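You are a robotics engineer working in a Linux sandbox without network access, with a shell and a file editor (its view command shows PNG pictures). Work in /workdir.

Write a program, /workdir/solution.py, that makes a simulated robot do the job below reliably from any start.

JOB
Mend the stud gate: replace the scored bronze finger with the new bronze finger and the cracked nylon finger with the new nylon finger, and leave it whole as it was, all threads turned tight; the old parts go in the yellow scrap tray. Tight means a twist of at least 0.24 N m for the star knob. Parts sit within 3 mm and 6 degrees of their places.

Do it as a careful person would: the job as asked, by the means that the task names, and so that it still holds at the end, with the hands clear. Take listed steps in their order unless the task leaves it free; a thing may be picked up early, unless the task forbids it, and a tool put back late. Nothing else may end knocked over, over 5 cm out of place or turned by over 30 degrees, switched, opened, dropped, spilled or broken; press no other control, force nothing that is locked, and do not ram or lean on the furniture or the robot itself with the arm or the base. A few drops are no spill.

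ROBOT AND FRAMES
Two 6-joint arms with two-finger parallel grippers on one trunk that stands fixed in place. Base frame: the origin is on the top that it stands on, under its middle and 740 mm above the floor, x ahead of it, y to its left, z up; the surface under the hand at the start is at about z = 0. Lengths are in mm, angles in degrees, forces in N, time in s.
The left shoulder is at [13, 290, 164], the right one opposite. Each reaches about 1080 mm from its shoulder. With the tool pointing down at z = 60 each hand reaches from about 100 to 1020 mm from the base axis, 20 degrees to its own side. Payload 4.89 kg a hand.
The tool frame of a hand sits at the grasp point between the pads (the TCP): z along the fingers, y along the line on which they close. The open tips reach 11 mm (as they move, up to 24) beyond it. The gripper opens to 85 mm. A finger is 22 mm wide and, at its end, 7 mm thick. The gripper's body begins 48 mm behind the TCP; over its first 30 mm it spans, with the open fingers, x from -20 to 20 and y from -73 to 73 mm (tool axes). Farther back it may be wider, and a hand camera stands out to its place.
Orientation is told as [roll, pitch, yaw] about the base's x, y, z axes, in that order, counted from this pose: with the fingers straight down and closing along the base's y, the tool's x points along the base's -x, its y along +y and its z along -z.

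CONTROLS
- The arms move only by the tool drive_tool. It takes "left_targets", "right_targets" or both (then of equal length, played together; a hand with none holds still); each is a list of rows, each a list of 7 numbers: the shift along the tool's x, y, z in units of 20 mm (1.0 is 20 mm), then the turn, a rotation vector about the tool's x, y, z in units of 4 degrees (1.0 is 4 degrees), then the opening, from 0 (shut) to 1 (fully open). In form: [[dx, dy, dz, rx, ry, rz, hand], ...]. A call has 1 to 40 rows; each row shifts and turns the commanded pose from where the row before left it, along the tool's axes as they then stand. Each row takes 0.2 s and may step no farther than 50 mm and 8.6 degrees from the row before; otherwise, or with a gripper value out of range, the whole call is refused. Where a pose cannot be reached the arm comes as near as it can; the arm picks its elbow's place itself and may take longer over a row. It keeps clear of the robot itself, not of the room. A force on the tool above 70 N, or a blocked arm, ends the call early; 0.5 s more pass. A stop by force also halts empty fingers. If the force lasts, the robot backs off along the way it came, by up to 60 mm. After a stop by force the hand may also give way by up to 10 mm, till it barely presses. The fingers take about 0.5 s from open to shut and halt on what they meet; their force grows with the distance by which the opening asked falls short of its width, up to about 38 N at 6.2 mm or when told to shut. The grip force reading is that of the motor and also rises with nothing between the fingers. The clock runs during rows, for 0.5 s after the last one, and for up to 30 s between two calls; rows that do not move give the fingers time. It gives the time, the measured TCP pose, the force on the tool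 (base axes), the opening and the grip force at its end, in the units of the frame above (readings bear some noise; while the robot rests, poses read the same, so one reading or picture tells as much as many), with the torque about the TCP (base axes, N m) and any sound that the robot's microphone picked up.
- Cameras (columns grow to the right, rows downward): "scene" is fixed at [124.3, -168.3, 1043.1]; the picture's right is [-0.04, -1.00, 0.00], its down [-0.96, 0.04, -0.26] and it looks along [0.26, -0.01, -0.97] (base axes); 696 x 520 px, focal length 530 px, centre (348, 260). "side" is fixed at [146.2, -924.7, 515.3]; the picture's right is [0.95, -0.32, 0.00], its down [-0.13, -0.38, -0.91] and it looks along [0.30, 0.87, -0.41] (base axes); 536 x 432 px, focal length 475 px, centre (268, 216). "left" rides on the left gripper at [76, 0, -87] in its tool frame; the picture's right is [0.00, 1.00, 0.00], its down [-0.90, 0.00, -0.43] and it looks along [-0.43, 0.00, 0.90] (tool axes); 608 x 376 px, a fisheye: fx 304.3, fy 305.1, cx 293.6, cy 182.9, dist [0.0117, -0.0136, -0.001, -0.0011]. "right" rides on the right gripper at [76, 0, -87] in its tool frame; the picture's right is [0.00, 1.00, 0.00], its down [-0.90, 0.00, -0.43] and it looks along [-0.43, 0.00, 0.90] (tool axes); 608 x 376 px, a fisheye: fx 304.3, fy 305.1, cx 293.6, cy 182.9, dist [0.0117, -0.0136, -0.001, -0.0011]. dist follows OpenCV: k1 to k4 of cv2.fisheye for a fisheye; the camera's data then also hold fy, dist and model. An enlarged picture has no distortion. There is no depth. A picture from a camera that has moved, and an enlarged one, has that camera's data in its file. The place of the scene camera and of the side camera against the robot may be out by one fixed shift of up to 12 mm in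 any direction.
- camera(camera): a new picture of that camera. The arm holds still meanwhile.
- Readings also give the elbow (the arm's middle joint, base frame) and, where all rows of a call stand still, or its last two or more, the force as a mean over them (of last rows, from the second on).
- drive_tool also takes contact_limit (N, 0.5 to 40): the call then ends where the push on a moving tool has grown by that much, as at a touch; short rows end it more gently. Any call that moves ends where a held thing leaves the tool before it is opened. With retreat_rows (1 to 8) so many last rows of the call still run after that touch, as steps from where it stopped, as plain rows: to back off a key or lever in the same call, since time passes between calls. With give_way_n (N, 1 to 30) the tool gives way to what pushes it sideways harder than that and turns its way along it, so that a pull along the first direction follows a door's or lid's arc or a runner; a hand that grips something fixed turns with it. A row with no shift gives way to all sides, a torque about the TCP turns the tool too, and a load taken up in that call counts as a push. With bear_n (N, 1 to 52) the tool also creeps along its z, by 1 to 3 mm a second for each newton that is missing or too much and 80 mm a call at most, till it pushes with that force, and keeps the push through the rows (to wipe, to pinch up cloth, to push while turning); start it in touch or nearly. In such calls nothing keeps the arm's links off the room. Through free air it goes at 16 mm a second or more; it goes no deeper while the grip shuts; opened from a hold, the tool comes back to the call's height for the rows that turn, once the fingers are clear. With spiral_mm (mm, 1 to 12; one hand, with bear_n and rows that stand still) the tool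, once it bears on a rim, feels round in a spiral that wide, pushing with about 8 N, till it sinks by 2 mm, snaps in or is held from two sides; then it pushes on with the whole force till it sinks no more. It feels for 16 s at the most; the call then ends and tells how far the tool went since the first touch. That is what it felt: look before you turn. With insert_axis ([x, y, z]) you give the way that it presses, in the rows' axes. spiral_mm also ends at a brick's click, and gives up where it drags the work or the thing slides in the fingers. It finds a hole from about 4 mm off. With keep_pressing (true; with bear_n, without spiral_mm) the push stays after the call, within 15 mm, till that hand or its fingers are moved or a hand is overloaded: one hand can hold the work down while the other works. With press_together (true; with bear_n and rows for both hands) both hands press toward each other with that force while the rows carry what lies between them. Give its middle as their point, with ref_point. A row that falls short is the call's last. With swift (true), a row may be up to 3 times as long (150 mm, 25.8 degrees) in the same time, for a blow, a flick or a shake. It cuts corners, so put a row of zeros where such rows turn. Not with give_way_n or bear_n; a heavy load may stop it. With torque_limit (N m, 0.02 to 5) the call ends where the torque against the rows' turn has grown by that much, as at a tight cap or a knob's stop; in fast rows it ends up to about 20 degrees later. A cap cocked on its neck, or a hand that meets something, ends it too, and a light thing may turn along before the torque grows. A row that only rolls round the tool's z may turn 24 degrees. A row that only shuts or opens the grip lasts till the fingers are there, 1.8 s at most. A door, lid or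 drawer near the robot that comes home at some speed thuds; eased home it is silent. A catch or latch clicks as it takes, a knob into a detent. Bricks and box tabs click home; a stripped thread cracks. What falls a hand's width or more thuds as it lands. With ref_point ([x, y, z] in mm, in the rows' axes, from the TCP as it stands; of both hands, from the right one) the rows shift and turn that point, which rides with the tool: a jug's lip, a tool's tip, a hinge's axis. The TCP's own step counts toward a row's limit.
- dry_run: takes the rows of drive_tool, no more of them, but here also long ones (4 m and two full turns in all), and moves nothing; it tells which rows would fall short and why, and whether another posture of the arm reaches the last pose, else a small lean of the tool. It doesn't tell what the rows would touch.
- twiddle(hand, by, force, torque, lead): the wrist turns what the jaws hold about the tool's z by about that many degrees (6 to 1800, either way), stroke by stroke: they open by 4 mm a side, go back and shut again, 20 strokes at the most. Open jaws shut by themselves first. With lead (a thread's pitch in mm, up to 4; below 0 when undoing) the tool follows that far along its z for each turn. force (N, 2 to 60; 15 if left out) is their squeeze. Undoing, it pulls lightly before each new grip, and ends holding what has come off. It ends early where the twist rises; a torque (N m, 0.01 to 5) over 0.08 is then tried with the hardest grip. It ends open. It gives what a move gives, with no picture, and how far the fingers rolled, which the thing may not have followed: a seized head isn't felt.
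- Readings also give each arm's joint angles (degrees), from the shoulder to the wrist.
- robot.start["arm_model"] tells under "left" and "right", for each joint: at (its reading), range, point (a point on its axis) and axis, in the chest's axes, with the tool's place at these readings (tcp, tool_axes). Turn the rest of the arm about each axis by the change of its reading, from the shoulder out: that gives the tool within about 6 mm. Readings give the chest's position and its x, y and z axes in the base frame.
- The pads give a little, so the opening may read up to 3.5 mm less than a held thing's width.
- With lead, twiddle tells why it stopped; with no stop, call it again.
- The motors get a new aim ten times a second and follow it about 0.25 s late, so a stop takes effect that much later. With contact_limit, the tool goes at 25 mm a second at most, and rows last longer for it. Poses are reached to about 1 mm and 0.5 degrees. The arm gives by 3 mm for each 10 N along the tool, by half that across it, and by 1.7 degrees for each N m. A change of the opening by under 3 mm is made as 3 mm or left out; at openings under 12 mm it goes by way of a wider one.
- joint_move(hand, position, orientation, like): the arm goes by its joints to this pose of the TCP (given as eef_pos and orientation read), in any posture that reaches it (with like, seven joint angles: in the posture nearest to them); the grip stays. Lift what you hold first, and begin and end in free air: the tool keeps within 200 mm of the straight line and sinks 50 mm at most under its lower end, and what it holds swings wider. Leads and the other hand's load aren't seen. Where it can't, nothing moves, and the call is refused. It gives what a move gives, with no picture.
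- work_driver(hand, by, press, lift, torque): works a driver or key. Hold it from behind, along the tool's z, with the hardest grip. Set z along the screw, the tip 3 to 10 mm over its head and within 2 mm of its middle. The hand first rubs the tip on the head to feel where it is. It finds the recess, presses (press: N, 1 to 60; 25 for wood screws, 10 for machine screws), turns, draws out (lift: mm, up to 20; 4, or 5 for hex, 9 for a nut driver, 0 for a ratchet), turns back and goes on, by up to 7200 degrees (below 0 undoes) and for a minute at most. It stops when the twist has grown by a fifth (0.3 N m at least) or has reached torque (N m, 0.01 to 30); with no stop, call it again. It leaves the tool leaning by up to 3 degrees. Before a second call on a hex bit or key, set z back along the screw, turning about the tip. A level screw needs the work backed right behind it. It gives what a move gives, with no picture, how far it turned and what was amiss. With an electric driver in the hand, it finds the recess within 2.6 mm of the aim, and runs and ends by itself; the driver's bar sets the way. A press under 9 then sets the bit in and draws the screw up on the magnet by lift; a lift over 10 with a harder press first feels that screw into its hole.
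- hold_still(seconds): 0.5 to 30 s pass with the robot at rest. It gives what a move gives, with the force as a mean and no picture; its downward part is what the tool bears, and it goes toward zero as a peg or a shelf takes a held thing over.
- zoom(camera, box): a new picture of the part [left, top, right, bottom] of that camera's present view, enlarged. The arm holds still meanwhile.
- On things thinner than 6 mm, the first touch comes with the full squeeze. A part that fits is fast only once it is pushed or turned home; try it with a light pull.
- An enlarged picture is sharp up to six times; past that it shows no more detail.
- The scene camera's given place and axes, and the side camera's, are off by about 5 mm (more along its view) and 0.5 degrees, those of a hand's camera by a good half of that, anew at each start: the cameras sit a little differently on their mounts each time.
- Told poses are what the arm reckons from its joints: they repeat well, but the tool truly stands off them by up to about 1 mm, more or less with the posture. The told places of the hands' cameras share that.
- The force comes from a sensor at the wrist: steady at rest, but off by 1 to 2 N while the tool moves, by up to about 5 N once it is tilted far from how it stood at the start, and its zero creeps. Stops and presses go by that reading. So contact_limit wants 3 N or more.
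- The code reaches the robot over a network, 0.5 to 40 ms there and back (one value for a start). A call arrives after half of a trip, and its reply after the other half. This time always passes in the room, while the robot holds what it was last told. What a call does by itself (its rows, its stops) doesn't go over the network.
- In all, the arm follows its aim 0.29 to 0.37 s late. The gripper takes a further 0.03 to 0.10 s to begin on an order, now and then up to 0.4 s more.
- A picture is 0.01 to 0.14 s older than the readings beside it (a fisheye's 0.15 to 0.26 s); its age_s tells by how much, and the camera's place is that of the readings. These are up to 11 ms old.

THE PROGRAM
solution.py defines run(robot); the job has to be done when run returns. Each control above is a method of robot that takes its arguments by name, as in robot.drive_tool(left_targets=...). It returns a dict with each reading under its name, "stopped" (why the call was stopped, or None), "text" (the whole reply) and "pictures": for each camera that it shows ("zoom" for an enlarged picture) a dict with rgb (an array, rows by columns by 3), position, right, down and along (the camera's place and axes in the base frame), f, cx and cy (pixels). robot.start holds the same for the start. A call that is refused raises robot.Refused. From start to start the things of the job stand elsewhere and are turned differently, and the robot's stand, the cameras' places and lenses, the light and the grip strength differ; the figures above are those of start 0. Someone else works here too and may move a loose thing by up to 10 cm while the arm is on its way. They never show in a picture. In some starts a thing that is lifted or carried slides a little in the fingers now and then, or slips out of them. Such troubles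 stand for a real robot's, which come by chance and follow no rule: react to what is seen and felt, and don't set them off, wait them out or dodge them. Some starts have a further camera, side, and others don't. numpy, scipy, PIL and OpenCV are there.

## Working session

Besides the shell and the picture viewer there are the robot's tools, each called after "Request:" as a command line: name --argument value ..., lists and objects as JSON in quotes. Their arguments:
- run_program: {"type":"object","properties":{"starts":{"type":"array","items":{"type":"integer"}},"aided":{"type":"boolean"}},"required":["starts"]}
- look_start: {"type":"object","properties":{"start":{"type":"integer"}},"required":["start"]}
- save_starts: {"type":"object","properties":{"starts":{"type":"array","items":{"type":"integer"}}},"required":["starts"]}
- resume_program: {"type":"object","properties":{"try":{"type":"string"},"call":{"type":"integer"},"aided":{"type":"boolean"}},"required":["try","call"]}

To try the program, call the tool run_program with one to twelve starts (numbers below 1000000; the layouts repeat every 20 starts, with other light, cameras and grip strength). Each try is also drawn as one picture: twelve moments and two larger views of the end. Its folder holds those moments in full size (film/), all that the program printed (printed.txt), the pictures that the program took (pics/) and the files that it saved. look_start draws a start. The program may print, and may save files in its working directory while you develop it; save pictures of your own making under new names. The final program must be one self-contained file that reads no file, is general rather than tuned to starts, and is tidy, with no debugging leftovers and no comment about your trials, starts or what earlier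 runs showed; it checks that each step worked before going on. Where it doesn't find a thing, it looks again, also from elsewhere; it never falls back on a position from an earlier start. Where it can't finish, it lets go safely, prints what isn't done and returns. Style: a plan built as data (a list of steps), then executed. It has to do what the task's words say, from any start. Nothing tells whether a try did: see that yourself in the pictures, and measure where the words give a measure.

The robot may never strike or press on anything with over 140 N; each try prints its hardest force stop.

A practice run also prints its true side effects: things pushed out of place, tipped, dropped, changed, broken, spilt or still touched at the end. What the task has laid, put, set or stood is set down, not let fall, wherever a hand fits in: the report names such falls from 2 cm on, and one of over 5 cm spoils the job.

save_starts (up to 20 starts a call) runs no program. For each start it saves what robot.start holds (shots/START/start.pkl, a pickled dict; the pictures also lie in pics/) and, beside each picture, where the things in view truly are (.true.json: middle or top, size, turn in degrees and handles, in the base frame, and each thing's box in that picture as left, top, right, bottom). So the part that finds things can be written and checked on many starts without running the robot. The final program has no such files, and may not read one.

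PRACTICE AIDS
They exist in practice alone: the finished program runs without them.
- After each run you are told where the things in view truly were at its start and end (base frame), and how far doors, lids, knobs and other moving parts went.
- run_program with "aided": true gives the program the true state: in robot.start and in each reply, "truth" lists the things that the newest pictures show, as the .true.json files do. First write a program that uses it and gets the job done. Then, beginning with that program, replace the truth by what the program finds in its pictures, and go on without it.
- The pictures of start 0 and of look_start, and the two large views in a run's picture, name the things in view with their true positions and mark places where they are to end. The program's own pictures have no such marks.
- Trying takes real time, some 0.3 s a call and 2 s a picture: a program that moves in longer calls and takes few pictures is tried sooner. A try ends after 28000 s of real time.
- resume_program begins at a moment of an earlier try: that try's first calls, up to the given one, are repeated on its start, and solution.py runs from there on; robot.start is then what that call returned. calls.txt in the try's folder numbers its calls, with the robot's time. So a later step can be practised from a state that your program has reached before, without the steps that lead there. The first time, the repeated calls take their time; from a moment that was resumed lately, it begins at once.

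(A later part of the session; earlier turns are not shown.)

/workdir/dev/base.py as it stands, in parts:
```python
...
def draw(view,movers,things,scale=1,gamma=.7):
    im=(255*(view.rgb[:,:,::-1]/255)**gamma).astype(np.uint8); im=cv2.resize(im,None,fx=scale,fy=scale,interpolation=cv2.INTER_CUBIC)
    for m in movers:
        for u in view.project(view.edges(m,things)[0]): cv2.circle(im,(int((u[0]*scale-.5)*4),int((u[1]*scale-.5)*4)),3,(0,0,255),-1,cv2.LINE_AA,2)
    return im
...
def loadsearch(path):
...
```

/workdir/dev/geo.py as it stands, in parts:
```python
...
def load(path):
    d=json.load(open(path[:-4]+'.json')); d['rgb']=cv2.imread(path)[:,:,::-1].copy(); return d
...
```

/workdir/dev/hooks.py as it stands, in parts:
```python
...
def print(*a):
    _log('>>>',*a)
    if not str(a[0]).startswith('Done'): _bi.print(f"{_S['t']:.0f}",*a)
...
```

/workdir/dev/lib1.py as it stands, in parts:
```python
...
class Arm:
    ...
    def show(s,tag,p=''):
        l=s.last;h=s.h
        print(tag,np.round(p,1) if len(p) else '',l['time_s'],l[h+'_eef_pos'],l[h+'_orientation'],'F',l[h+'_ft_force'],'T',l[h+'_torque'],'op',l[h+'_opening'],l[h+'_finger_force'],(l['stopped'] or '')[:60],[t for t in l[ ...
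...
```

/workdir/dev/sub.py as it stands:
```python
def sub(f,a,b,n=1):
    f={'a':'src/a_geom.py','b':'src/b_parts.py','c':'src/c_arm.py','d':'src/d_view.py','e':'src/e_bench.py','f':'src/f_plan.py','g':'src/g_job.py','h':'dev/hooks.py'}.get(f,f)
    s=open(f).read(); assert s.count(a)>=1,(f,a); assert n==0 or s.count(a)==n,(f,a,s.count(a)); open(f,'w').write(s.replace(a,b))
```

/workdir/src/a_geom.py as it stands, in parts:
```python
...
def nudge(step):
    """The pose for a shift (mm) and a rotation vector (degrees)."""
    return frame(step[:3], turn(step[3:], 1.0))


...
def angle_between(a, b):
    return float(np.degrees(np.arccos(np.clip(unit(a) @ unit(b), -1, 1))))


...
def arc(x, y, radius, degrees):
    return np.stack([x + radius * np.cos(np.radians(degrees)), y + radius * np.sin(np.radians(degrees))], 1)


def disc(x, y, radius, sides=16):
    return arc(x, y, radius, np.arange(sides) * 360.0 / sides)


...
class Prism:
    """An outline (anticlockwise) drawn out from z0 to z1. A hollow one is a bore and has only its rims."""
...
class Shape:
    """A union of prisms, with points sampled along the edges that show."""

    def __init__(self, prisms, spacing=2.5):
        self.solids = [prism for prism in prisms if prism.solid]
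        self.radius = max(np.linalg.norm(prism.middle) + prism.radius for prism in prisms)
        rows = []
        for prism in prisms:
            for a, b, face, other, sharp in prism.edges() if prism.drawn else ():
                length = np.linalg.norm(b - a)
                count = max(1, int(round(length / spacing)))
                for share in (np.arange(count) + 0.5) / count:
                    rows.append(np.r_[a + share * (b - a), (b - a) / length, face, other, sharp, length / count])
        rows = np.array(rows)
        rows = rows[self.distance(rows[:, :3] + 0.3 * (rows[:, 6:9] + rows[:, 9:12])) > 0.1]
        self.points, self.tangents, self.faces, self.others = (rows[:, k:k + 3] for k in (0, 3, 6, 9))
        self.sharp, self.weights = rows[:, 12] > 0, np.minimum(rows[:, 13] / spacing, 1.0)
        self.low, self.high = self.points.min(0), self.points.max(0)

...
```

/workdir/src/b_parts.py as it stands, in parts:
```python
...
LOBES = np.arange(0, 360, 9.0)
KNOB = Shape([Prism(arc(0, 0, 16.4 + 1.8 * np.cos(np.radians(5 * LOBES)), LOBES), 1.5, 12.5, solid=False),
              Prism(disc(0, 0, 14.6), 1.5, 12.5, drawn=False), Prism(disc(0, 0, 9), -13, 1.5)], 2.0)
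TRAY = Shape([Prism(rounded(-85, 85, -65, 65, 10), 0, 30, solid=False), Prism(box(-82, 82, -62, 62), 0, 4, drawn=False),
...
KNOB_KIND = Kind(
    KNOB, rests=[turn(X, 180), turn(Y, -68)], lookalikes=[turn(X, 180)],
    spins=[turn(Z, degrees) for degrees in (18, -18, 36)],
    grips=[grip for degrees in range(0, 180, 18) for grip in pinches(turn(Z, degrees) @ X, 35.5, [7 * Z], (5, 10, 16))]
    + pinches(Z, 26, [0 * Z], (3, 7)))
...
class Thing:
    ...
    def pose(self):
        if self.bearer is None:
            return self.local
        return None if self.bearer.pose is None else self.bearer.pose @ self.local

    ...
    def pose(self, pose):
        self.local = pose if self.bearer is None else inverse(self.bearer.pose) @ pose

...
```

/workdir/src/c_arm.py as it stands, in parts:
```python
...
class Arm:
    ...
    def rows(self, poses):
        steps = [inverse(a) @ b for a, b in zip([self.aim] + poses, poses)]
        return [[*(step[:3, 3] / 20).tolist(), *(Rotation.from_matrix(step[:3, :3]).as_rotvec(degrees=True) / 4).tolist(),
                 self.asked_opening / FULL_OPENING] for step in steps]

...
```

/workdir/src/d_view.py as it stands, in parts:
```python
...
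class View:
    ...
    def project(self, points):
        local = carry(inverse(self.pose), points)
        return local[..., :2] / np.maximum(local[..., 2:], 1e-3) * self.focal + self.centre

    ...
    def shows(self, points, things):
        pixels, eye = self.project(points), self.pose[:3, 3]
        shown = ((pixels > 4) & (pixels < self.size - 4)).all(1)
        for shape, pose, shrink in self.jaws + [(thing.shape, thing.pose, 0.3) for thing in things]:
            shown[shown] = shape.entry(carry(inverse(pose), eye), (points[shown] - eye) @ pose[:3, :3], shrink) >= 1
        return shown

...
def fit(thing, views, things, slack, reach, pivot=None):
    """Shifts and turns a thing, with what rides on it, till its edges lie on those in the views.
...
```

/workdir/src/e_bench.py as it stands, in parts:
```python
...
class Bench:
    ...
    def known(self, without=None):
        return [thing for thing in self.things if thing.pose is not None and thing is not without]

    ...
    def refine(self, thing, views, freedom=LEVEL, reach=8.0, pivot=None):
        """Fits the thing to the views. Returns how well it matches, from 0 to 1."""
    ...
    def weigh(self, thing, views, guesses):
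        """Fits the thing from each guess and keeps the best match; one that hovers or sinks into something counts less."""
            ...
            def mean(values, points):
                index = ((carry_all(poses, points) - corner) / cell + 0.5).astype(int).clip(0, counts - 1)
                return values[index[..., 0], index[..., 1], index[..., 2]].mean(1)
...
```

```bash
cd /workdir; sed -n '/put new bronze finger stud gate/,$p' runs/021_start16/log.txt | head -110 | cut -c1-175
```

```text
 398.2 #116  put new bronze finger stud gate
 402.6 #119    refine new bronze finger x1 q=0.91 col=0.79 [319.2 -52.5 73.7] yaw -0.4 up [0.2 0.6 57.3] TRUE d[0.2 0.5 -0.3] yaw 0 tilt 0 0.0s
 402.6 #119    hold change [-0.9 -0.6 0.5] axis tilt [0.4 0.1 0.0] rot [0.4 0.1 0.2]
 402.6 #119    bearer [330.0 -79.2 0.0] yaw 0.1 up [-0.0 0.0 57.3]
 406.0 #121    drive_tool {'contact_limit': 7} -> stopped in row 2 (left hand): the force on the tool changed by as much [311.0, -53.5, 64.8] op 15.8 F [-0.1, -0.1, -3.0] T [-
 406.0 #121    let go at [311.0 -53.5 64.8] F [-0.1 -0.1 -3.0] op 15.8
 408.4 #123  locate new bronze finger
 413.0 #127    refine new bronze finger x2 q=0.84 col=0.69 [320.4 -52.4 39.3] yaw 0.1 up [-0.1 3.9 57.2] TRUE d[0.4 1.6 -0.7] yaw 0 tilt 0 0.0s
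 413.0 #127  route grip [-10.0 -0.0 27.2] way [0.0 0.0 -1.0] w16 lean 4/0 -> [320.4 -53.2 40.0] yaw 0 up [-0.0 0.0 1.0] 0.2s
 413.0 #127  pick new bronze finger
 419.2 #130    refine new bronze finger x1 q=0.97 col=0.84 [320.4 -52.0 39.3] yaw 0.0 up [-0.1 3.9 57.2] TRUE d[0.4 2.0 -0.7] yaw 0 tilt 0 0.0s
 420.7 #131  route grip [-9.8 0.0 27.7] way [0.0 0.0 -1.0] w16 lean 4/0 -> [320.4 -53.2 40.0] yaw 0 up [-0.0 0.0 1.0] 0.0s
 420.7 #131  put new bronze finger stud gate
 424.1 #134    refine new bronze finger x1 q=0.91 col=0.79 [320.9 -52.8 74.2] yaw 0.1 up [-0.0 0.4 57.3] TRUE d[0.9 1.2 -0.8] yaw 0 tilt 4 0.0s
 424.1 #134    hold change [0.3 -0.6 -0.1] axis tilt [0.4 -0.1 0.0] rot [0.4 -0.1 0.1]
 424.1 #134    bearer [330.1 -79.3 0.0] yaw 0.1 up [-0.0 0.0 57.3]
 427.2 #136    drive_tool {'contact_limit': 7} -> stopped in row 1 (left hand): the force on the tool changed by as much [310.4, -53.1, 73.5] op 15.8 F [-0.7, 0.1, -3.4] T [-0
 428.0 #137  >>> Trying again: the new bronze finger met something above its place.
 428.0 #137  route grip [-10.2 -0.5 27.6] way [0.0 -0.0 -1.0] w16 lean 0/0 -> [230.0 130.0 10.0] yaw 0 up [0.0 0.0 1.0] 4.3s
 428.0 #137  put new bronze finger
 435.4 #139    refine new bronze finger x1 q=0.97 col=0.87 [230.2 130.0 26.9] yaw 0.0 up [-0.6 0.1 57.3] TRUE d[0.2 1.0 -1.1] yaw 0 tilt 3 0.0s
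 435.4 #139    hold change [0.2 0.1 0.3] axis tilt [-0.1 -0.6 -0.0] rot [-0.1 -0.6 0.0]
 438.0 #141    drive_tool {'contact_limit': 7} -> stopped in row 2 (left hand): the force on the tool changed by as much [219.7, 129.2, 36.9] op 15.8 F [-0.5, 0.1, -2.9] T [-0
 438.0 #141    let go at [219.7 129.2 36.9] F [-0.5 0.1 -2.9] op 15.8
 440.5 #143  locate new bronze finger
 441.9 #145    refine new bronze finger x1 q=0.50 col=0.64 [230.0 130.4 10.0] yaw 0.8 up [0.0 0.0 57.3] TRUE d[-0.0 1.4 -0.0] yaw 0 tilt 0 0.0s
 450.3 #151    search new bronze finger at [230.0 130.0 0.0] q=0.87 [229.9 129.9 10.0] yaw -0.0 up [-0.0 0.0 57.3] TRUE d[-0.1 0.9 -0.0] yaw 0 tilt 0 2.6s
 458.1 #155    refine new bronze finger x2 q=0.93 col=0.90 [230.1 129.9 10.0] yaw 0.1 up [-0.0 0.0 57.3] TRUE d[0.1 0.9 -0.0] yaw 0 tilt 0 0.2s
 458.1 #155  route grip [-10.0 -0.0 23.9] way [0.0 0.0 -1.0] w16 lean 0/0 -> [320.5 -53.4 40.0] yaw 0 up [-0.0 0.0 1.0] 0.1s
 458.1 #155  pick new bronze finger
 464.3 #158    refine new bronze finger x1 q=0.97 col=0.91 [230.5 129.6 10.0] yaw 0.2 up [-0.0 0.0 57.3] TRUE d[0.5 0.6 -0.0] yaw 0 tilt 0 0.0s
 465.8 #159  route grip [-10.8 0.0 23.9] way [0.0 0.0 -1.0] w16 lean 0/0 -> [320.5 -53.4 40.0] yaw 0 up [-0.0 0.0 1.0] 0.0s
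 465.8 #159  put new bronze finger stud gate
 470.2 #162    refine new bronze finger x1 q=0.91 col=0.81 [320.0 -52.5 73.4] yaw 0.2 up [-0.9 0.2 57.3] TRUE d[1.0 0.5 -0.6] yaw 0 tilt 0 0.0s
 470.2 #162    hold change [-0.6 -0.6 0.6] axis tilt [0.3 -0.8 0.0] rot [0.3 -0.8 0.1]
 470.2 #162    bearer [330.1 -79.0 0.0] yaw 0.1 up [-0.0 0.0 57.3]
 473.5 #164    drive_tool {'contact_limit': 7} -> stopped in row 2 (left hand): the force on the tool changed by as much [310.2, -53.6, 64.2] op 15.8 F [-0.5, -0.2, -2.5] T [0
 473.5 #164    let go at [310.2 -53.6 64.2] F [-0.5 -0.2 -2.5] op 15.8
 476.0 #166  locate new bronze finger
 480.7 #170    refine new bronze finger x2 q=0.87 col=0.72 [320.5 -52.6 39.7] yaw 0.1 up [0.2 1.6 57.3] TRUE d[0.5 1.4 -0.3] yaw 0 tilt 0 0.0s
 480.7 #170  >>> Done: fit the new bronze finger
 480.7 #170  locate cracked nylon finger
 485.7 #174    refine cracked nylon finger x2 q=0.91 col=0.94 [320.7 -105.5 40.2] yaw -0.2 up [-0.2 -1.9 57.3] TRUE d[-0.3 0.5 0.2] yaw 0 tilt 0 0.0s
 485.7 #174  route grip [-10.0 -0.0 23.9] way [0.0 0.0 -1.0] w16 lean 0/0 -> [344.8 -314.3 14.0] yaw -0 up [0.0 0.0 1.0] 0.2s
 485.7 #174  pick cracked nylon finger
 495.4 #177    refine cracked nylon finger x1 q=0.98 col=0.96 [320.7 -105.2 40.0] yaw -0.0 up [-0.0 0.0 57.3] TRUE d[-0.3 0.8 0.0] yaw 0 tilt 0 0.0s
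 496.9 #178  route grip [-9.9 0.0 25.0] way [0.0 0.0 -1.0] w16 lean 0/0 -> [344.8 -314.3 14.0] yaw -0 up [0.0 0.0 1.0] 0.1s
 496.9 #178  put cracked nylon finger scrap tray
 502.0 #181    refine cracked nylon finger x1 q=0.97 col=0.95 [345.2 -313.6 30.7] yaw 0.1 up [0.5 0.4 57.3] TRUE d[0.2 0.4 -0.3] yaw 0 tilt 0 0.0s
 502.0 #181    hold change [-0.5 0.5 0.8] axis tilt [-0.2 -0.6 0.0] rot [-0.2 -0.6 -0.1]
 502.0 #181    refine scrap tray x1 q=0.93 col=0.86 [345.3 -284.1 0.0] yaw 0.0 up [0.0 0.0 57.3] 0.0s
 502.0 #181    bearer [345.3 -284.1 0.0] yaw 0.0 up [0.0 0.0 57.3]
 504.6 #183    let go at [335.1 -314.5 39.4] F [-0.9 1.2 3.2] op 15.8
 507.1 #185  locate cracked nylon finger
 512.4 #189    refine cracked nylon finger x2 q=0.94 col=0.88 [345.3 -314.1 13.7] yaw 0.1 up [-0.1 0.4 57.3] TRUE d[0.3 0.9 -0.3] yaw 0 tilt 0 0.0s
 512.4 #189  >>> Done: put the cracked nylon finger in the scrap tray
 512.4 #189  locate new nylon finger
 518.7 #191    refine new nylon finger x1 q=1.00 col=0.97 [321.8 218.7 10.0] yaw 162.7 up [0.0 -0.0 57.3] TRUE d[-0.2 0.7 0.0] yaw 163 tilt 0 0.0s
 518.7 #191  route grip [-10.0 -0.0 23.9] way [0.0 0.0 -1.0] w16 lean 0/0 -> [320.6 -105.0 40.0] yaw 0 up [-0.0 0.0 1.0] 0.0s
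 518.7 #191  pick new nylon finger
 525.1 #194    refine new nylon finger x1 q=1.00 col=0.93 [321.5 218.8 10.0] yaw 162.6 up [0.0 -0.0 57.3] TRUE d[-0.5 0.8 0.0] yaw 163 tilt 0 0.0s
 526.6 #195  route grip [-9.7 0.0 23.7] way [0.0 0.0 -1.0] w16 lean 0/0 -> [320.6 -105.0 40.0] yaw 0 up [-0.0 0.0 1.0] 0.0s
 526.6 #195  put new nylon finger stud gate
 533.1 #198    refine new nylon finger x1 q=0.95 col=0.88 [320.7 -104.7 72.9] yaw 0.1 up [-0.4 0.2 57.3] TRUE d[0.7 0.3 -0.1] yaw 0 tilt 0 0.0s
 533.1 #198    hold change [-0.1 -0.5 -0.0] axis tilt [0.3 -0.3 0.0] rot [0.3 -0.3 -0.1]
 533.1 #198    bearer [330.1 -78.8 0.0] yaw 0.0 up [-0.0 0.0 57.3]
 536.4 #200    drive_tool {'contact_limit': 7} -> stopped in row 2 (left hand): the force on the tool changed by as much [311.3, -105.7, 63.7] op 15.8 F [-0.7, 0.3, 0.1] T [-0
 536.4 #200    let go at [311.3 -105.7 63.7] F [-0.7 0.3 0.1] op 15.8
 538.9 #202  locate new nylon finger
 543.4 #206    refine new nylon finger x2 q=0.88 col=0.90 [320.9 -104.5 40.6] yaw 0.1 up [0.1 2.6 57.2] TRUE d[-0.1 1.5 0.6] yaw 0 tilt 0 0.0s
 543.4 #206  >>> Done: fit the new nylon finger
 543.4 #206  locate new bronze finger
 548.3 #210    refine new bronze finger x2 q=0.84 col=0.73 [320.5 -52.5 39.6] yaw -0.0 up [-0.1 4.2 57.1] TRUE d[0.5 1.5 -0.4] yaw 0 tilt 0 0.0s
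 548.3 #210  route grip [-10.0 -0.0 27.2] way [0.0 0.0 -1.0] w16 lean 4/0 -> [320.6 -52.8 40.0] yaw 0 up [-0.0 0.0 1.0] 0.2s
 548.3 #210  pick new bronze finger
 558.0 #213    refine new bronze finger x1 q=0.89 col=0.91 [320.4 -52.6 39.6] yaw 0.3 up [-0.1 4.2 57.1] TRUE d[0.4 1.4 -0.4] yaw 0 tilt 0 0.0s
 559.5 #214  route grip [-9.4 0.0 27.9] way [0.0 0.0 -1.0] w16 lean 4/0 -> [320.6 -52.8 40.0] yaw 0 up [-0.0 0.0 1.0] 0.0s
 559.5 #214  put new bronze finger stud gate
 562.9 #217    refine new bronze finger x1 q=0.88 col=0.82 [320.1 -52.4 76.2] yaw 0.2 up [-0.8 -0.3 57.3] TRUE d[-0.9 0.6 1.2] yaw 0 tilt 4 0.0s
 562.9 #217    hold change [0.5 0.4 -1.9] axis tilt [0.1 0.9 -0.0] rot [0.1 0.9 -0.1]
 562.9 #217    bearer [330.2 -79.3 0.0] yaw -0.1 up [-0.0 0.0 57.3]
 565.9 #219    drive_tool {'contact_limit': 7} -> stopped in row 1 (left hand): the force on the tool changed by as much [311.2, -53.7, 76.0] op 15.8 F [-0.9, -0.1, -3.4] T [0
 566.7 #220  >>> Trying again: the new bronze finger met something above its place.
 566.7 #220  route grip [-9.3 -0.4 25.8] way [0.0 0.0 -1.0] w16 lean 1/1 -> [380.0 205.0 10.0] yaw 0 up [0.0 0.0 1.0] 4.8s
 566.7 #220  put new bronze finger
 575.1 #222    refine new bronze finger x1 q=0.92 col=0.87 [380.7 205.7 26.0] yaw -0.1 up [3.8 -0.1 57.2] TRUE d[0.7 0.7 0.0] yaw 0 tilt 4 0.0s
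 575.1 #222    hold change [-1.5 0.1 1.3] axis tilt [0.1 -3.8 -0.0] rot [0.1 -3.8 0.2]
 577.7 #224    drive_tool {'contact_limit': 7} -> stopped in row 2 (left hand): the force on the tool changed by as much [370.4, 204.0, 37.2] op 15.8 F [-0.7, 0.0, -2.6] T [0.
 577.7 #224    let go at [370.4 204.0 37.2] F [-0.7 0.0 -2.6] op 15.8
 580.1 #226  locate new bronze finger
 582.2 #228    refine new bronze finger x1 q=0.98 col=0.93 [379.0 204.9 10.0] yaw -0.0 up [-0.0 0.0 57.3] TRUE d[-0.0 0.9 -0.0] yaw 0 tilt 0 0.0s
 582.2 #228  route grip [-10.0 -0.0 23.9] way [0.0 0.0 -1.0] w16 lean 0/0 -> [320.8 -53.3 40.0] yaw -0 up [-0.0 0.0 1.0] 0.0s
 582.2 #228  pick new bronze finger
 587.4 #231    refine new bronze finger x1 q=1.00 col=0.89 [378.9 204.7 10.0] yaw -0.2 up [-0.0 0.0 57.3] TRUE d[-0.1 0.7 -0.0] yaw 0 tilt 0 0.0s
 589.0 #232  route grip [-9.8 0.0 24.2] way [0.0 0.0 -1.0] w16 lean 0/0 -> [320.8 -53.3 40.0] yaw -0 up [-0.0 0.0 1.0] 0.0s
 589.0 #232  put new bronze finger stud gate
 593.9 #235    refine new bronze finger x1 q=0.97 col=0.82 [321.8 -52.9 72.6] yaw -0.2 up [0.1 0.3 57.3] TRUE d[0.8 1.1 -0.4] yaw 0 tilt 0 0.0s
 593.9 #235    hold change [-0.4 0.6 0.2] axis tilt [-0.4 -0.2 0.0] rot [-0.4 -0.2 0.1]
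 593.9 #235    bearer [330.1 -78.9 0.0] yaw -0.1 up [-0.0 0.0 57.3]
 597.3 #237    drive_tool {'contact_limit': 7} -> stopped in row 2 (left hand): the force on the tool changed by as much [311.0, -53.5, 63.9] op 15.8 F [-1.1, 0.2, -2.7] T [-0
 597.3 #237    let go at [311.0 -53.5 63.9] F [-1.1 0.2 -2.7] op 15.8
 599.7 #239  locate new bronze finger
 605.1 #243    refine new bronze finger x2 q=0.93 col=0.91 [321.0 -52.9 40.1] yaw -0.3 up [-0.6 0.1 57.3] TRUE d[0.0 1.1 0.1] yaw 0 tilt 0 0.0s
 605.1 #243  >>> Done: see that the new bronze finger is still in its slot
 605.1 #243  locate gate cover
 607.9 #245    refine gate cover x1 q=1.00 col=0.97 [140.8 -127.3 10.2] yaw -0.2 up [0.0 0.0 57.3] TRUE d[-0.2 0.7 0.2] yaw 0 tilt 0 0.0s
 607.9 #245  route grip [0.0 0.0 14.5] way [0.0 -0.0 -1.0] w52 lean 0/0 -> [330.1 -78.9 48.3] yaw -0 up [-0.0 0.0 1.0] 0.0s
 607.9 #245  pick gate cover
 616.1 #248    refine gate cover x1 q=0.94 col=0.95 [140.7 -127.9 10.2] yaw -0.1 up [0.0 0.0 57.3] TRUE d[-0.3 0.1 0.2] yaw 0 tilt 0 0.0s
 617.6 #249  route grip [0.0 0.3 14.7] way [0.0 -0.0 -1.0] w52 lean 0/0 -> [330.1 -78.9 48.3] yaw -0 up [-0.0 0.0 1.0] 0.0s
```

```bash
cd /workdir; cat > /tmp/h1.py <<'EOF'
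exec(open('dev/base.py').read())
for f in sorted(glob.glob('runs/021_*/hold*.pkl')):
    job,th,views,d=loadsearch(f); t=d['truth']; b=th.local.copy(); A=job.arm.pose
    e0=A[:3,:3].T@(th.pose[:3,3]-t['centre'])
    out=[]
    th.local=b; q=job.bench.refine(th,views,np.array([.3,.15,.15,.15,.15,.15]),3.0,pivot=A); out.append((q,A[:3,:3].T@(th.pose[:3,3]-t['centre']),angle_between(th.pose[:3,2],Z)))
    res=[]
    for dx,dz,pi in itertools.product((-2,0,2),(0,3),(-4,0,4)):
        th.local=nudge(np.array([dx,0,dz,0,pi,0.]))@b
        q=job.bench.refine(th,views,np.array([.5,.15,.5,.3,.7,.2]),3.0,pivot=A); res.append((q,A[:3,:3].T@(th.pose[:3,3]-t['centre']),angle_between(th.pose[:3,2],Z)))
    out.append(max(res,key=lambda r:r[0]))
    print(f[14:16],f[-7:-4],th.name.split()[-2][:3]+th.name.split()[-1][:2],np.round(e0,1),'tilt',t['tilt'],'|',' | '.join(f'{q:.2f} {np.round(e,1)} {a:.0f}' for q,e,a in out))
EOF
python3 /tmp/h1.py
```

```text
10 068 stakn [ 0.1  0.2 -0.9] tilt 1 | 0.78 [ 1.1 -0.3 -0.7] 0 | 0.82 [ 1.2 -0.4 -0.6] 1
10 086 gatco [ 0.1 -0.3  0.5] tilt 0 | 0.89 [0.4 0.7 0.3] 0 | 0.92 [0.4 0.7 0.4] 1
10 103 brofi [-1.6 -0.7 -0.3] tilt 0 | 0.99 [-1.6 -0.5 -0.3] 0 | 0.99 [-2.2 -0.5  1. ] 1
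10 120 brofi [ 1.2 -0.3 -0.2] tilt 0 | 0.97 [-0.6 -0.3 -0.6] 1 | 0.97 [-1.  -0.3 -0.4] 1
10 139 nylfi [-1.1 -0.2  0.7] tilt 0 | 0.97 [-1.2 -0.2  0.5] 0 | 0.98 [-1.  -0.2  0.5] 1
10 156 nylfi [-0.9  0.   0.3] tilt 0 | 0.98 [-1.   0.1  0.2] 0 | 0.97 [-0.9  0.1  0.1] 0
10 177 gatco [ 0.1 -0.1  0.3] tilt 0 | 0.90 [-0.1  1.1 -0.1] 0 | 0.91 [-0.   1.1 -0.2] 1
10 194 stakn [ 1.7 -0.3 -0.3] tilt 0 | 0.48 [ 0.2  0.1 -0.6] 0 | 0.68 [-1.3  0.4  0.6] 4
11 071 stakn [-0.8 -1.  -1.3] tilt 1 | 0.65 [ 0.  -1.1 -1. ] 0 | 0.70 [ 0.2 -1.1 -0.9] 4
11 088 gatco [ 0.8 -0.5 -0.2] tilt 0 | 0.90 [0.5 0.1 0.1] 0 | 0.90 [0.4 0.1 0.5] 0
11 105 brofi [-0.8  0.4 -0. ] tilt 0 | 0.94 [-1.1  1.3  0.1] 0 | 0.95 [-1.9  1.2  1.8] 1
11 122 brofi [-1.4  0.1 -0.2] tilt 0 | 0.96 [-1.6  0.6 -0. ] 0 | 0.97 [-1.8  0.6  0.2] 1
11 141 nylfi [-1.5  1.2  0.5] tilt 0 | 0.99 [-2.1  1.7  0.5] 0 | 0.99 [-2.2  1.7  0.6] 0
11 158 nylfi [-1.3  0.4 -0.4] tilt 0 | 0.93 [-1.1  1.1 -0.2] 0 | 0.93 [-1.5  1.2  0.2] 1
11 179 gatco [0.4 0.5 0.3] tilt 0 | 0.93 [ 0.3  1.3 -0.2] 0 | 0.95 [ 0.5  1.3 -0.5] 0
11 196 stakn [-0.2  0.5  0.4] tilt 0 | 0.71 [-1.1  1.   0.3] 0 | 0.77 [-1.4  1.   0.6] 1
14 070 stakn [-1.1 -0.  -0.1] tilt 0 | 0.88 [-0.6 -0.   0.1] 0 | 0.88 [-0.6  0.   0.2] 1
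14 087 gatco [ 1.  -0.  -0.2] tilt 0 | 0.79 [ 1.1  0.3 -0.4] 0 | 0.79 [ 1.2  0.3 -0.5] 0
14 104 brofi [-0.4  0.4  0.4] tilt 0 | 0.98 [-0.4  1.6  0.5] 0 | 0.98 [-0.3  1.6  0.7] 1
14 121 brofi [-0.8  0.   0.5] tilt 0 | 0.96 [-0.6  0.8  0.7] 0 | 0.98 [-1.4  0.8  2.3] 1
14 140 nylfi [-0.2  0.4  0.3] tilt 0 | 0.95 [-0.4  1.3  0.4] 0 | 0.97 [-0.4  1.4  0.1] 1
14 157 nylfi [-0.3 -0.2 -0.1] tilt 0 | 0.93 [-0.5  0.6 -0.1] 0 | 0.96 [-1.1  0.6  1.3] 1
14 178 gatco [0.1 0.2 0.3] tilt 0 | 0.96 [0.  0.5 0. ] 0 | 0.97 [0.  0.5 0. ] 0
14 183 gatco [ 1.   0.2 -5.8] tilt 2 | 0.36 [-0.6  0.2 -5.7] 0 | 0.81 [ 0.9  0.4 -0.7] 2
14 196 gatco [ 0.6  0.5 -0.5] tilt 0 | 0.94 [ 0.6  1.  -0.6] 0 | 0.94 [ 0.6  1.  -0.6] 0
14 213 stakn [ 0.5  0.1 -4.3] tilt 0 | 0.47 [ 1.8  0.  -4.1] 0 | 0.71 [-0.2 -0.3  0.3] 3
15 069 stakn [ 0.9 -0.6  0.2] tilt 0 | 0.56 [ 0.3 -0.4  0.1] 0 | 0.66 [ 0.4 -0.3 -0.4] 3
15 086 gatco [-0.5 -0.1  0.7] tilt 0 | 0.84 [-0.3 -0.2  0.4] 0 | 0.84 [-0.2 -0.2  0.2] 0
15 103 brofi [ 0.1  0.5 -0.2] tilt 0 | 0.97 [ 0.1 -0.2 -0.1] 0 | 0.99 [-0.9 -0.3  1.5] 1
15 120 brofi [ 0.3 -0.2  0.3] tilt 0 | 0.93 [-0.1 -0.8  0.4] 0 | 0.95 [-1.6 -0.8  3.1] 2
15 139 nylfi [ 0.   0.1 -0.7] tilt 2 | 0.86 [ 0.6 -0.8 -0.1] 1 | 0.94 [-0.3 -0.8  0.3] 2
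15 156 nylfi [-0.3  0.4 -0.8] tilt 0 | 0.91 [-0.3 -0.4 -0.6] 0 | 0.93 [-0.5 -0.4  0.3] 1
15 177 gatco [-0.9  0.7 -0.1] tilt 0 | 0.89 [-0.7  0.5 -0.3] 0 | 0.89 [-0.6  0.5 -0.5] 0
15 194 stakn [-0.2  0.   0.4] tilt 0 | 0.64 [0.7 0.  0.6] 0 | 0.66 [ 2.6 -0.1 -1.1] 4
16 068 stakn [-1.1 -0.6 -0.3] tilt 0 | 0.74 [ 0.2 -0.7 -0. ] 0 | 0.79 [ 0.3 -0.8  0. ] 5
16 085 gatco [ 0.9 -0.   0.4] tilt 0 | 0.88 [ 0.7 -0.1  0.4] 0 | 0.89 [ 0.8 -0.1  0.3] 0
16 102 brofi [-0.6 -0.1 -0.3] tilt 0 | 0.99 [-0.4  0.3 -0.2] 0 | 1.00 [-1.   0.4  1.1] 1
16 119 brofi [ 1.   0.1 -0.2] tilt 0 | 0.91 [ 0.4 -0.5 -0.1] 0 | 0.92 [ 0.3 -0.6  0.1] 1
16 134 brofi [ 0.6 -0.5  0.9] tilt 4 | 0.92 [ 0.7 -1.1  0.9] 0 | 0.94 [-1.4 -1.2  4.4] 3
16 139 brofi [ 0.1 -1.1  0.8] tilt 3 | 0.97 [ 0.2 -1.   0.8] 0 | 0.97 [ 0.2 -1.   1. ] 0
16 162 brofi [1.6 0.1 0. ] tilt 0 | 0.89 [ 1.2 -0.5  0.1] 0 | 0.93 [-1.2 -0.5  2.8] 2
16 181 nylfi [ 0.3 -0.1 -0.5] tilt 0 | 0.97 [ 0.1  0.3 -0.4] 0 | 0.98 [-0.7  0.4  1.2] 1
16 198 nylfi [0.8 0.2 0.1] tilt 0 | 0.94 [ 0.7 -0.3  0.1] 0 | 0.97 [-1.2 -0.3  3.1] 3
16 217 brofi [0.4 0.2 0.8] tilt 4 | 0.83 [-0.   0.7  0.5] 0 | 0.91 [-0.8  0.4  2.1] 2
16 222 brofi [ 0.8  0.6 -1.3] tilt 4 | 0.78 [-0.4  0.7 -1.6] 0 | 0.92 [-0.8  0.7  0.6] 5
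16 235 brofi [-0.4  0.4  0.2] tilt 0 | 0.97 [-0.6  1.   0.2] 0 | 0.97 [-1.1  1.1  1.6] 2
16 252 gatco [ 0.4  0.  -0.3] tilt 0 | 0.91 [ 0.6  0.  -0.3] 0 | 0.91 [ 0.7  0.  -0.5] 0
16 269 stakn [ 0.3 -0.2  0.2] tilt 0 | 0.80 [0.2 0.  0.3] 0 | 0.82 [-0.3  0.1  0.8] 3
19 069 stakn [ 1.2 -0.3 -0.7] tilt 1 | 0.62 [ 2.1 -0.2 -0.5] 0 | 0.68 [ 2.2 -0.1 -0.4] 4
19 086 gatco [-0.9  0.1 -0. ] tilt 0 | 0.88 [-0.4 -0.2 -0. ] 0 | 0.89 [-0.4 -0.2 -0.1] 0
19 103 brofi [-0.3 -0.  -0.1] tilt 0 | 0.95 [-0.3 -0.8 -0. ] 0 | 0.98 [-0.8 -0.9  1.5] 2
19 109 brofi [-1.7 -0.5 -1.5] tilt 1 | 0.70 [-0.6 -1.  -1.4] 0 | 0.99 [-0.8 -1.   1.4] 0
19 122 brofi [0.7 0.3 0.2] tilt 0 | 0.93 [0.4 1.  0.1] 0 | 0.93 [ 0.6  1.  -0.3] 0
19 139 brofi [1.  0.2 0.5] tilt 1 | 0.96 [ 0.5 -0.7  0.4] 1 | 0.97 [-0.2 -0.8  1.9] 2
19 158 nylfi [0.4 0.1 0.5] tilt 0 | 0.95 [-0.4 -0.7  0.4] 0 | 0.96 [-0.7 -0.8  0.8] 0
19 175 nylfi [-0.6 -0.4  0.3] tilt 0 | 0.96 [0.1 0.3 0.4] 0 | 0.97 [-0.1  0.3  1.4] 1
19 196 gatco [-0.5  0.  -0.2] tilt 0 | 0.99 [-0.3 -0.  -0.4] 0 | 0.99 [-0.3 -0.  -0.6] 0
19 213 stakn [ 1.  -0.4  0.1] tilt 0 | 0.48 [ 1.4 -0.5  0.1] 0 | 0.55 [ 3.7 -0.6 -1.2] 4
19 219 stakn [ 4.3 -0.6 -1.9] tilt 2 | 0.58 [ 4.4 -0.8 -2. ] 0 | 0.59 [ 5.1 -0.8 -2.7] 0
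19 232 stakn [0.4 0.5 0.1] tilt 0 | 0.61 [-0.   0.4  0.1] 0 | 0.69 [ 0.3  0.2 -0.1] 4
```

```bash
cd /workdir; cat > /tmp/k1.py <<'EOF'
exec(open('dev/base.py').read())
ims=[]
for f in ['runs/021_start19/hold213.pkl','runs/021_start10/hold194.pkl']+sorted(glob.glob('runs/021_start19/knob*.pkl'))[:3:1]+sorted(glob.glob('runs/021_start10/knob*.pkl'))[1:2]:
    job,th,views,d=loadsearch(f); v=views[0]
    if 'knob' in f[-12:]: job.bench.weigh(th,views,d['guesses'])
    u=v.project(th.pose[:3,3]); K=job.bench.known()
    im=draw(v,[th],K,3,gamma=.5); x,y=(u*3).astype(int); r=int(3*v.focal*30/np.linalg.norm(v.pose[:3,3]-th.pose[:3,3]))
    ims.append(cv2.resize(im[max(y-r,0):y+r,max(x-r,0):x+r],(440,440),interpolation=cv2.INTER_AREA))
cv2.imwrite('/tmp/m.jpg',np.vstack([np.hstack(ims[:3]),np.hstack(ims[3:])]))
EOF
python3 /tmp/k1.py
```

```text
(no output)
```

View /tmp/m.jpg

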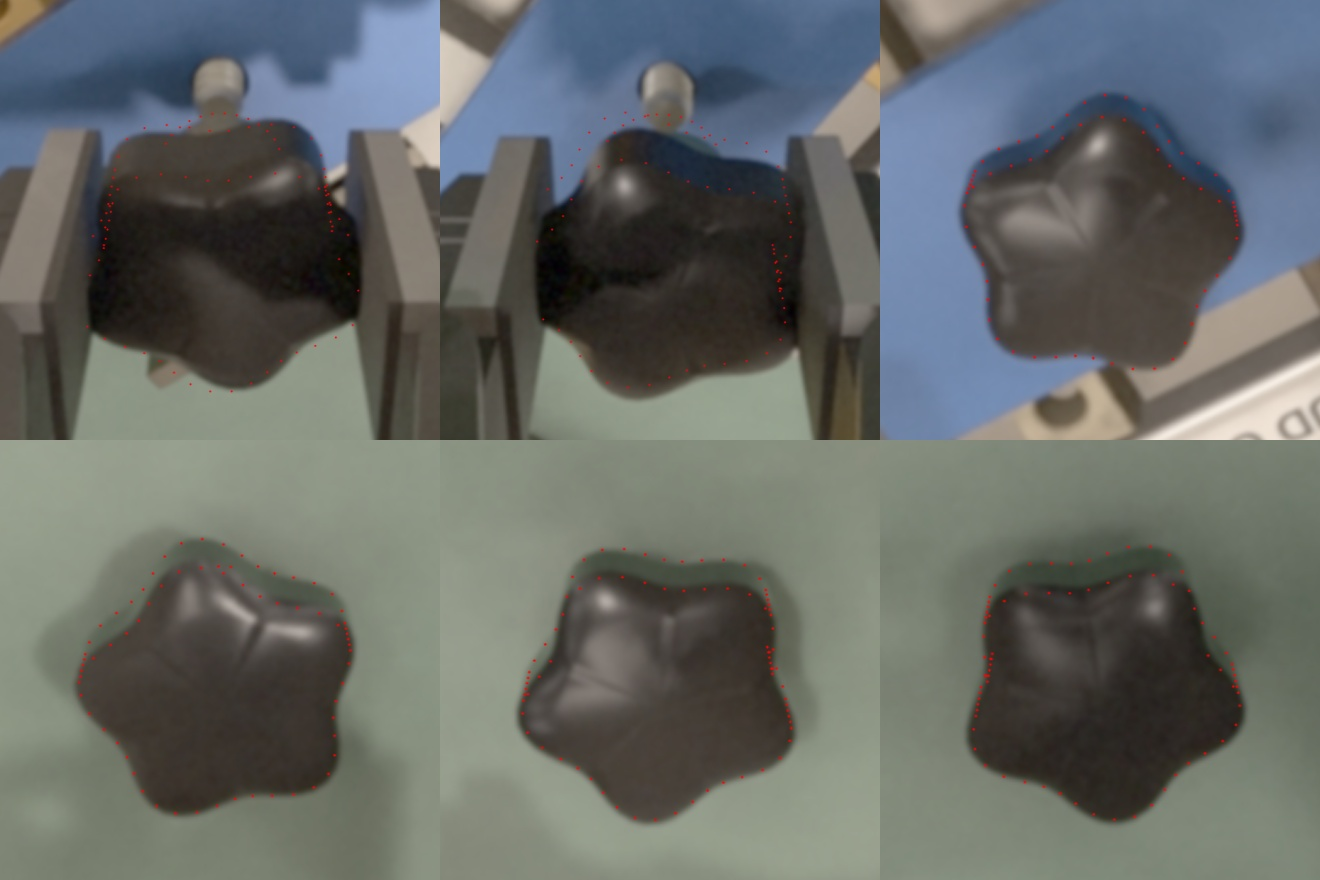

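```bash
cd /workdir; cat > /tmp/k2.py <<'EOF'
exec(open('dev/base.py').read())
files=sorted(glob.glob('runs/021_*/knob*.pkl')); holds=[f for f in sorted(glob.glob('runs/021_*/hold*.pkl')) if pickle.load(open(f,'rb'))['name']=='star knob']
data=[loadsearch(f) for f in files]; hd=[loadsearch(f) for f in holds]; hb=[x[1].local.copy() for x in hd]
def run(shape,tag):
    Q=[];E=[]
    for job,th,views,d in data:
        th.shape=shape; q=job.bench.weigh(th,views,d['guesses']); Q.append(q); E.append(th.pose[:3,3]-d['truth']['centre'])
    E=np.array(E); s=f'{tag} q min {min(Q):.2f} med {np.median(Q):.2f} err sd {E.std(0)} max {abs(E).max(0)}'
    Q=[];E=[];Q1=[];E1=[]
    for (job,th,views,d),b in zip(hd,hb):
        th.shape=shape; A=job.arm.pose; th.local=b; q=job.bench.refine(th,views,np.array([.3,.15,.15,.15,.15,1.5]),3.0,pivot=A); Q.append(q); E.append(A[:3,:3].T@(th.pose[:3,3]-d['truth']['centre']))
        res=[]
        for dx,dz,pi in itertools.product((-2,2),(0,3),(-4,0,4)):
            th.local=nudge(np.array([dx,0,dz,0,pi,0.]))@b
            q=job.bench.refine(th,views,np.array([.5,.15,.5,.3,.7,1.5]),3.0,pivot=A); res.append((q,A[:3,:3].T@(th.pose[:3,3]-d['truth']['centre'])))
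        q,e=max(res,key=lambda r:r[0]); Q1.append(q); E1.append(e)
    print(s); print('  H0',np.array(Q),'\n  ex',np.array(E)[:,0],'\n  H1',np.array(Q1),'\n  ex',np.array(E1)[:,0])
run(KNOB,'base')
def mk(r=16.4,a=1.8,z0=1.5,z1=12.5,hub=9,hubdrawn=True):
    s=Shape([Prism(arc(0,0,r+a*np.cos(np.radians(5*LOBES)),LOBES),z0,z1,solid=False),Prism(disc(0,0,r-a),z0,z1,drawn=False),Prism(disc(0,0,hub),-13,z0,drawn=hubdrawn)],2.0); s.sharp[:]=False; return s
run(mk(),'sil'); run(mk(hubdrawn=False),'nohub'); run(mk(hub=8),'hub8'); run(mk(z0=2.5,z1=12),'z')
EOF
python3 /tmp/k2.py
```

```text
base q min 0.64 med 0.74 err sd [0.59 0.95 0.28] max [1.57 1.96 0.87]
  H0 [0.78 0.51 0.64 0.73 0.89 0.5  0.59 0.64 0.76 0.8  0.6  0.59 0.58 0.61] 
  ex [ 1.17  0.19  0.02 -1.04 -0.58  1.8   0.29  0.75  0.17  0.23  2.12  1.18  4.24  0.01] 
  H1 [0.82 0.67 0.69 0.76 0.88 0.7  0.66 0.66 0.83 0.81 0.68 0.66 0.71 0.7 ] 
  ex [ 1.57 -1.21  0.24 -1.89 -0.91 -0.25  0.47  2.53  0.27  0.24  2.18  1.62  0.87  0.24]
sil q min 0.66 med 0.80 err sd [0.69 0.95 0.25] max [2.1  1.88 0.71]
  H0 [0.88 0.64 0.72 0.8  0.98 0.56 0.67 0.69 0.81 0.83 0.67 0.68 0.6  0.74] 
  ex [ 1.1  -0.04  0.03 -1.11 -0.63  1.92  0.12  0.7   0.11  0.23  2.12  1.15  4.03 -0.02] 
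  H1 [0.96 0.69 0.76 0.81 1.   0.79 0.71 0.72 0.92 0.85 0.73 0.7  0.75 0.77] 
  ex [ 1.5  -1.31  0.34 -1.9  -0.98 -0.34  0.55  2.55  0.97  0.55  0.95  0.36  0.74 -0.68]
nohub q min 0.66 med 0.81 err sd [0.63 0.97 0.26] max [1.76 1.96 0.65]
  H0 [0.95 0.66 0.81 0.73 0.98 0.58 0.7  0.74 0.94 0.86 0.79 0.76 0.7  0.81] 
  ex [ 0.98  0.02  0.18 -0.48 -0.78  2.    0.34  0.75  0.03  0.33  2.25  1.24  4.02  0.17] 
  H1 [0.98 0.74 0.85 0.85 1.   0.84 0.74 0.83 0.98 0.88 0.85 0.77 0.85 0.89] 
  ex [ 1.22 -1.6   1.62 -1.53  0.22  2.22 -0.04  2.46  1.    0.59  3.62  0.92  2.92  1.66]
hub8 q min 0.66 med 0.81 err sd [0.62 0.97 0.26] max [1.76 1.96 0.64]
  H0 [0.82 0.63 0.77 0.75 0.82 0.57 0.69 0.71 0.84 0.85 0.77 0.71 0.64 0.8 ] 
  ex [ 1.02  0.08  0.26 -0.55 -0.74  2.05  0.36  0.82  0.    0.41  2.26  1.37  3.7   0.24] 
  H1 [0.95 0.66 0.79 0.82 1.   0.8  0.75 0.76 0.9  0.86 0.78 0.74 0.79 0.84] 
  ex [ 2.45 -1.48  1.09  0.14  0.6   1.77  1.45  2.24  1.53  0.39  1.72  1.06  1.65  0.77]
z q min 0.57 med 0.67 err sd [0.78 1.03 0.38] max [2.26 2.01 1.1 ]
  H0 [0.85 0.56 0.7  0.72 0.97 0.63 0.67 0.67 0.8  0.82 0.68 0.64 0.74 0.7 ] 
  ex [ 1.33  0.21  0.23 -0.98 -0.41  2.5   0.32  0.86  0.35  0.34  2.32  1.23  3.73  0.2 ] 
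  H1 [0.96 0.71 0.83 0.82 0.99 0.76 0.78 0.74 0.92 0.89 0.83 0.73 0.77 0.83] 
  ex [ 2.12  0.2   0.27 -0.45 -0.35  0.97  1.04  1.42  1.29  0.52  2.35  1.85  1.3   0.4 ]
```

```bash
cd /workdir; cat > /tmp/k3.py <<'EOF'
src=open('/tmp/k2.py').read(); exec(src[:src.index('def run')]); 
def mk(r,a,z0,z1,hub,b=0):
    s=Shape([Prism(arc(0,0,r+a*np.cos(np.radians(5*LOBES))+b*np.cos(np.radians(10*LOBES)),LOBES),z0,z1,solid=False),Prism(disc(0,0,r-a),z0,z1,drawn=False),Prism(disc(0,0,hub),-13,z0)],2.0); s.sharp[:]=False; return s
for job,th,views,d in data: job.bench.weigh(th,views,d['guesses']); d['p']=th.pose
for k,((job,th,views,d),b) in enumerate(zip(hd,hb)):
    res=[]
    for dx,dz in itertools.product((-2,0,2),(0,3)):
        th.local=nudge(np.array([dx,0,dz,0,0,0.]))@b
        res.append((job.bench.refine(th,views,np.array([.5,.15,.5,.3,.7,1.5]),3.0,pivot=job.arm.pose),th.pose))
    d['p']=max(res,key=lambda r:r[0])[1]
def ev(p):
    s=mk(*p); Q=[];H=[]
    for job,th,views,d in data:
        th.shape=s; th.pose=d['p']; Q.append(fit(th,views,job.bench.known(),[2,2,0,0,0,4],2.0))
    for job,th,views,d in hd:
        th.shape=s; th.pose=d['p']; H.append(fit(th,views,job.bench.known(),[1,.5,1,1,2,4],2.0,job.arm.pose))
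    return np.mean(Q)+np.mean(H),np.mean(Q),min(Q),np.mean(H),min(H)
p=np.array([16.4,1.8,1.5,12.5,9,0]); best=ev(p); print(best)
for step in (1,.5,.5,.25):
    for k in range(6):
        for s in (1,-1):
            while True:
                q=p.copy(); q[k]+=s*step*[.4,.3,1,1,1,.2][k]; e=ev(q)
                if e[0]>best[0]: p,best=q,e
                else: break
    print(p,np.array(best))
EOF
python3 /tmp/k3.py
```

```text
(np.float64(1.605929855931006), np.float64(0.8003823766213615), np.float64(0.6832230530515631), np.float64(0.8055474793096445), np.float64(0.6968156539891324))
[16.8  1.8  2.5 11.5  9.   0.2] [1.78 0.91 0.82 0.88 0.78]
[17.   1.8  2.5 11.5  9.   0.2] [1.84 0.94 0.86 0.9  0.8 ]
[17.   1.8  2.5 11.5  9.   0.2] [1.84 0.94 0.86 0.9  0.8 ]
[17.1   1.8   2.5  11.25  9.    0.2 ] [1.84 0.94 0.86 0.9  0.79]
```

```bash
cd /workdir; cat > /tmp/e2.py <<'EOF'
exec(open('dev/sub.py').read())
sub('a','''    """A union of prisms, with points sampled along the edges that show."""

    def __init__(self, prisms, spacing=2.5):''','''    """A union of prisms, with points sampled along the edges that show. Of a smooth one only the outline shows."""

    def __init__(self, prisms, spacing=2.5, smooth=False):''')
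sub('a','self.sharp, self.weights = rows[:, 12] > 0,','self.sharp, self.weights = rows[:, 12] > smooth,')
sub('b','''KNOB = Shape([Prism(arc(0, 0, 16.4 + 1.8 * np.cos(np.radians(5 * LOBES)), LOBES), 1.5, 12.5, solid=False),
              Prism(disc(0, 0, 14.6), 1.5, 12.5, drawn=False), Prism(disc(0, 0, 9), -13, 1.5)], 2.0)''',
'''STAR = arc(0, 0, 17 + 1.8 * np.cos(np.radians(5 * LOBES)) + 0.2 * np.cos(np.radians(10 * LOBES)), LOBES)
KNOB = Shape([Prism(STAR, 2.5, 11.5, solid=False), Prism(disc(0, 0, 15.2), 2.5, 11.5, drawn=False),
              Prism(disc(0, 0, 3), 11.5, 13), Prism(disc(0, 0, 9), -13, 2.5)], 2.0, smooth=True)''')
EOF
python3 /tmp/e2.py; cat > /tmp/k4.py <<'EOF'
src=open('/tmp/k2.py').read(); exec(src[:src.index("run(KNOB")]); run(KNOB,'new'); print(len(KNOB_KIND.grips),[r[2,3] for r in KNOB_KIND.rests])
EOF
python3 /tmp/k4.py; python3 -c "
import json,glob
for t in json.load(open(glob.glob('/workdir/shots/0/pics/*scene.true.json')[0])):
    if 'knob' in t['name']: print(t)"
```

```text
new q min 0.75 med 0.85 err sd [0.49 0.93 0.38] max [1.18 1.91 1.09]
  H0 [0.81 0.67 0.82 0.81 0.88 0.54 0.79 0.81 0.78 0.88 0.8  0.77 0.69 0.85] 
  ex [ 0.93 -0.21 -0.1  -1.12 -0.78  1.91 -0.07  0.62 -0.1   0.11  1.91  0.98  3.31 -0.16] 
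  H1 [0.88 0.78 0.83 0.8  0.91 0.8  0.82 0.83 0.87 0.88 0.86 0.79 0.82 0.86] 
  ex [ 1.15 -1.75 -0.97 -1.7  -0.8  -0.49 -0.47  1.25  0.99  0.53  0.98  0.3   0.58 -0.65]
950 [np.float64(13.0), np.float64(13.0), np.float64(14.088794737600978)]Traceback (most recent call last):
  File "<string>", line 4, in <module>
    if 'knob' in t['name']: print(t)
                 ~^^^^^^^^
TypeError: string indices must be integers, not 'str'
```

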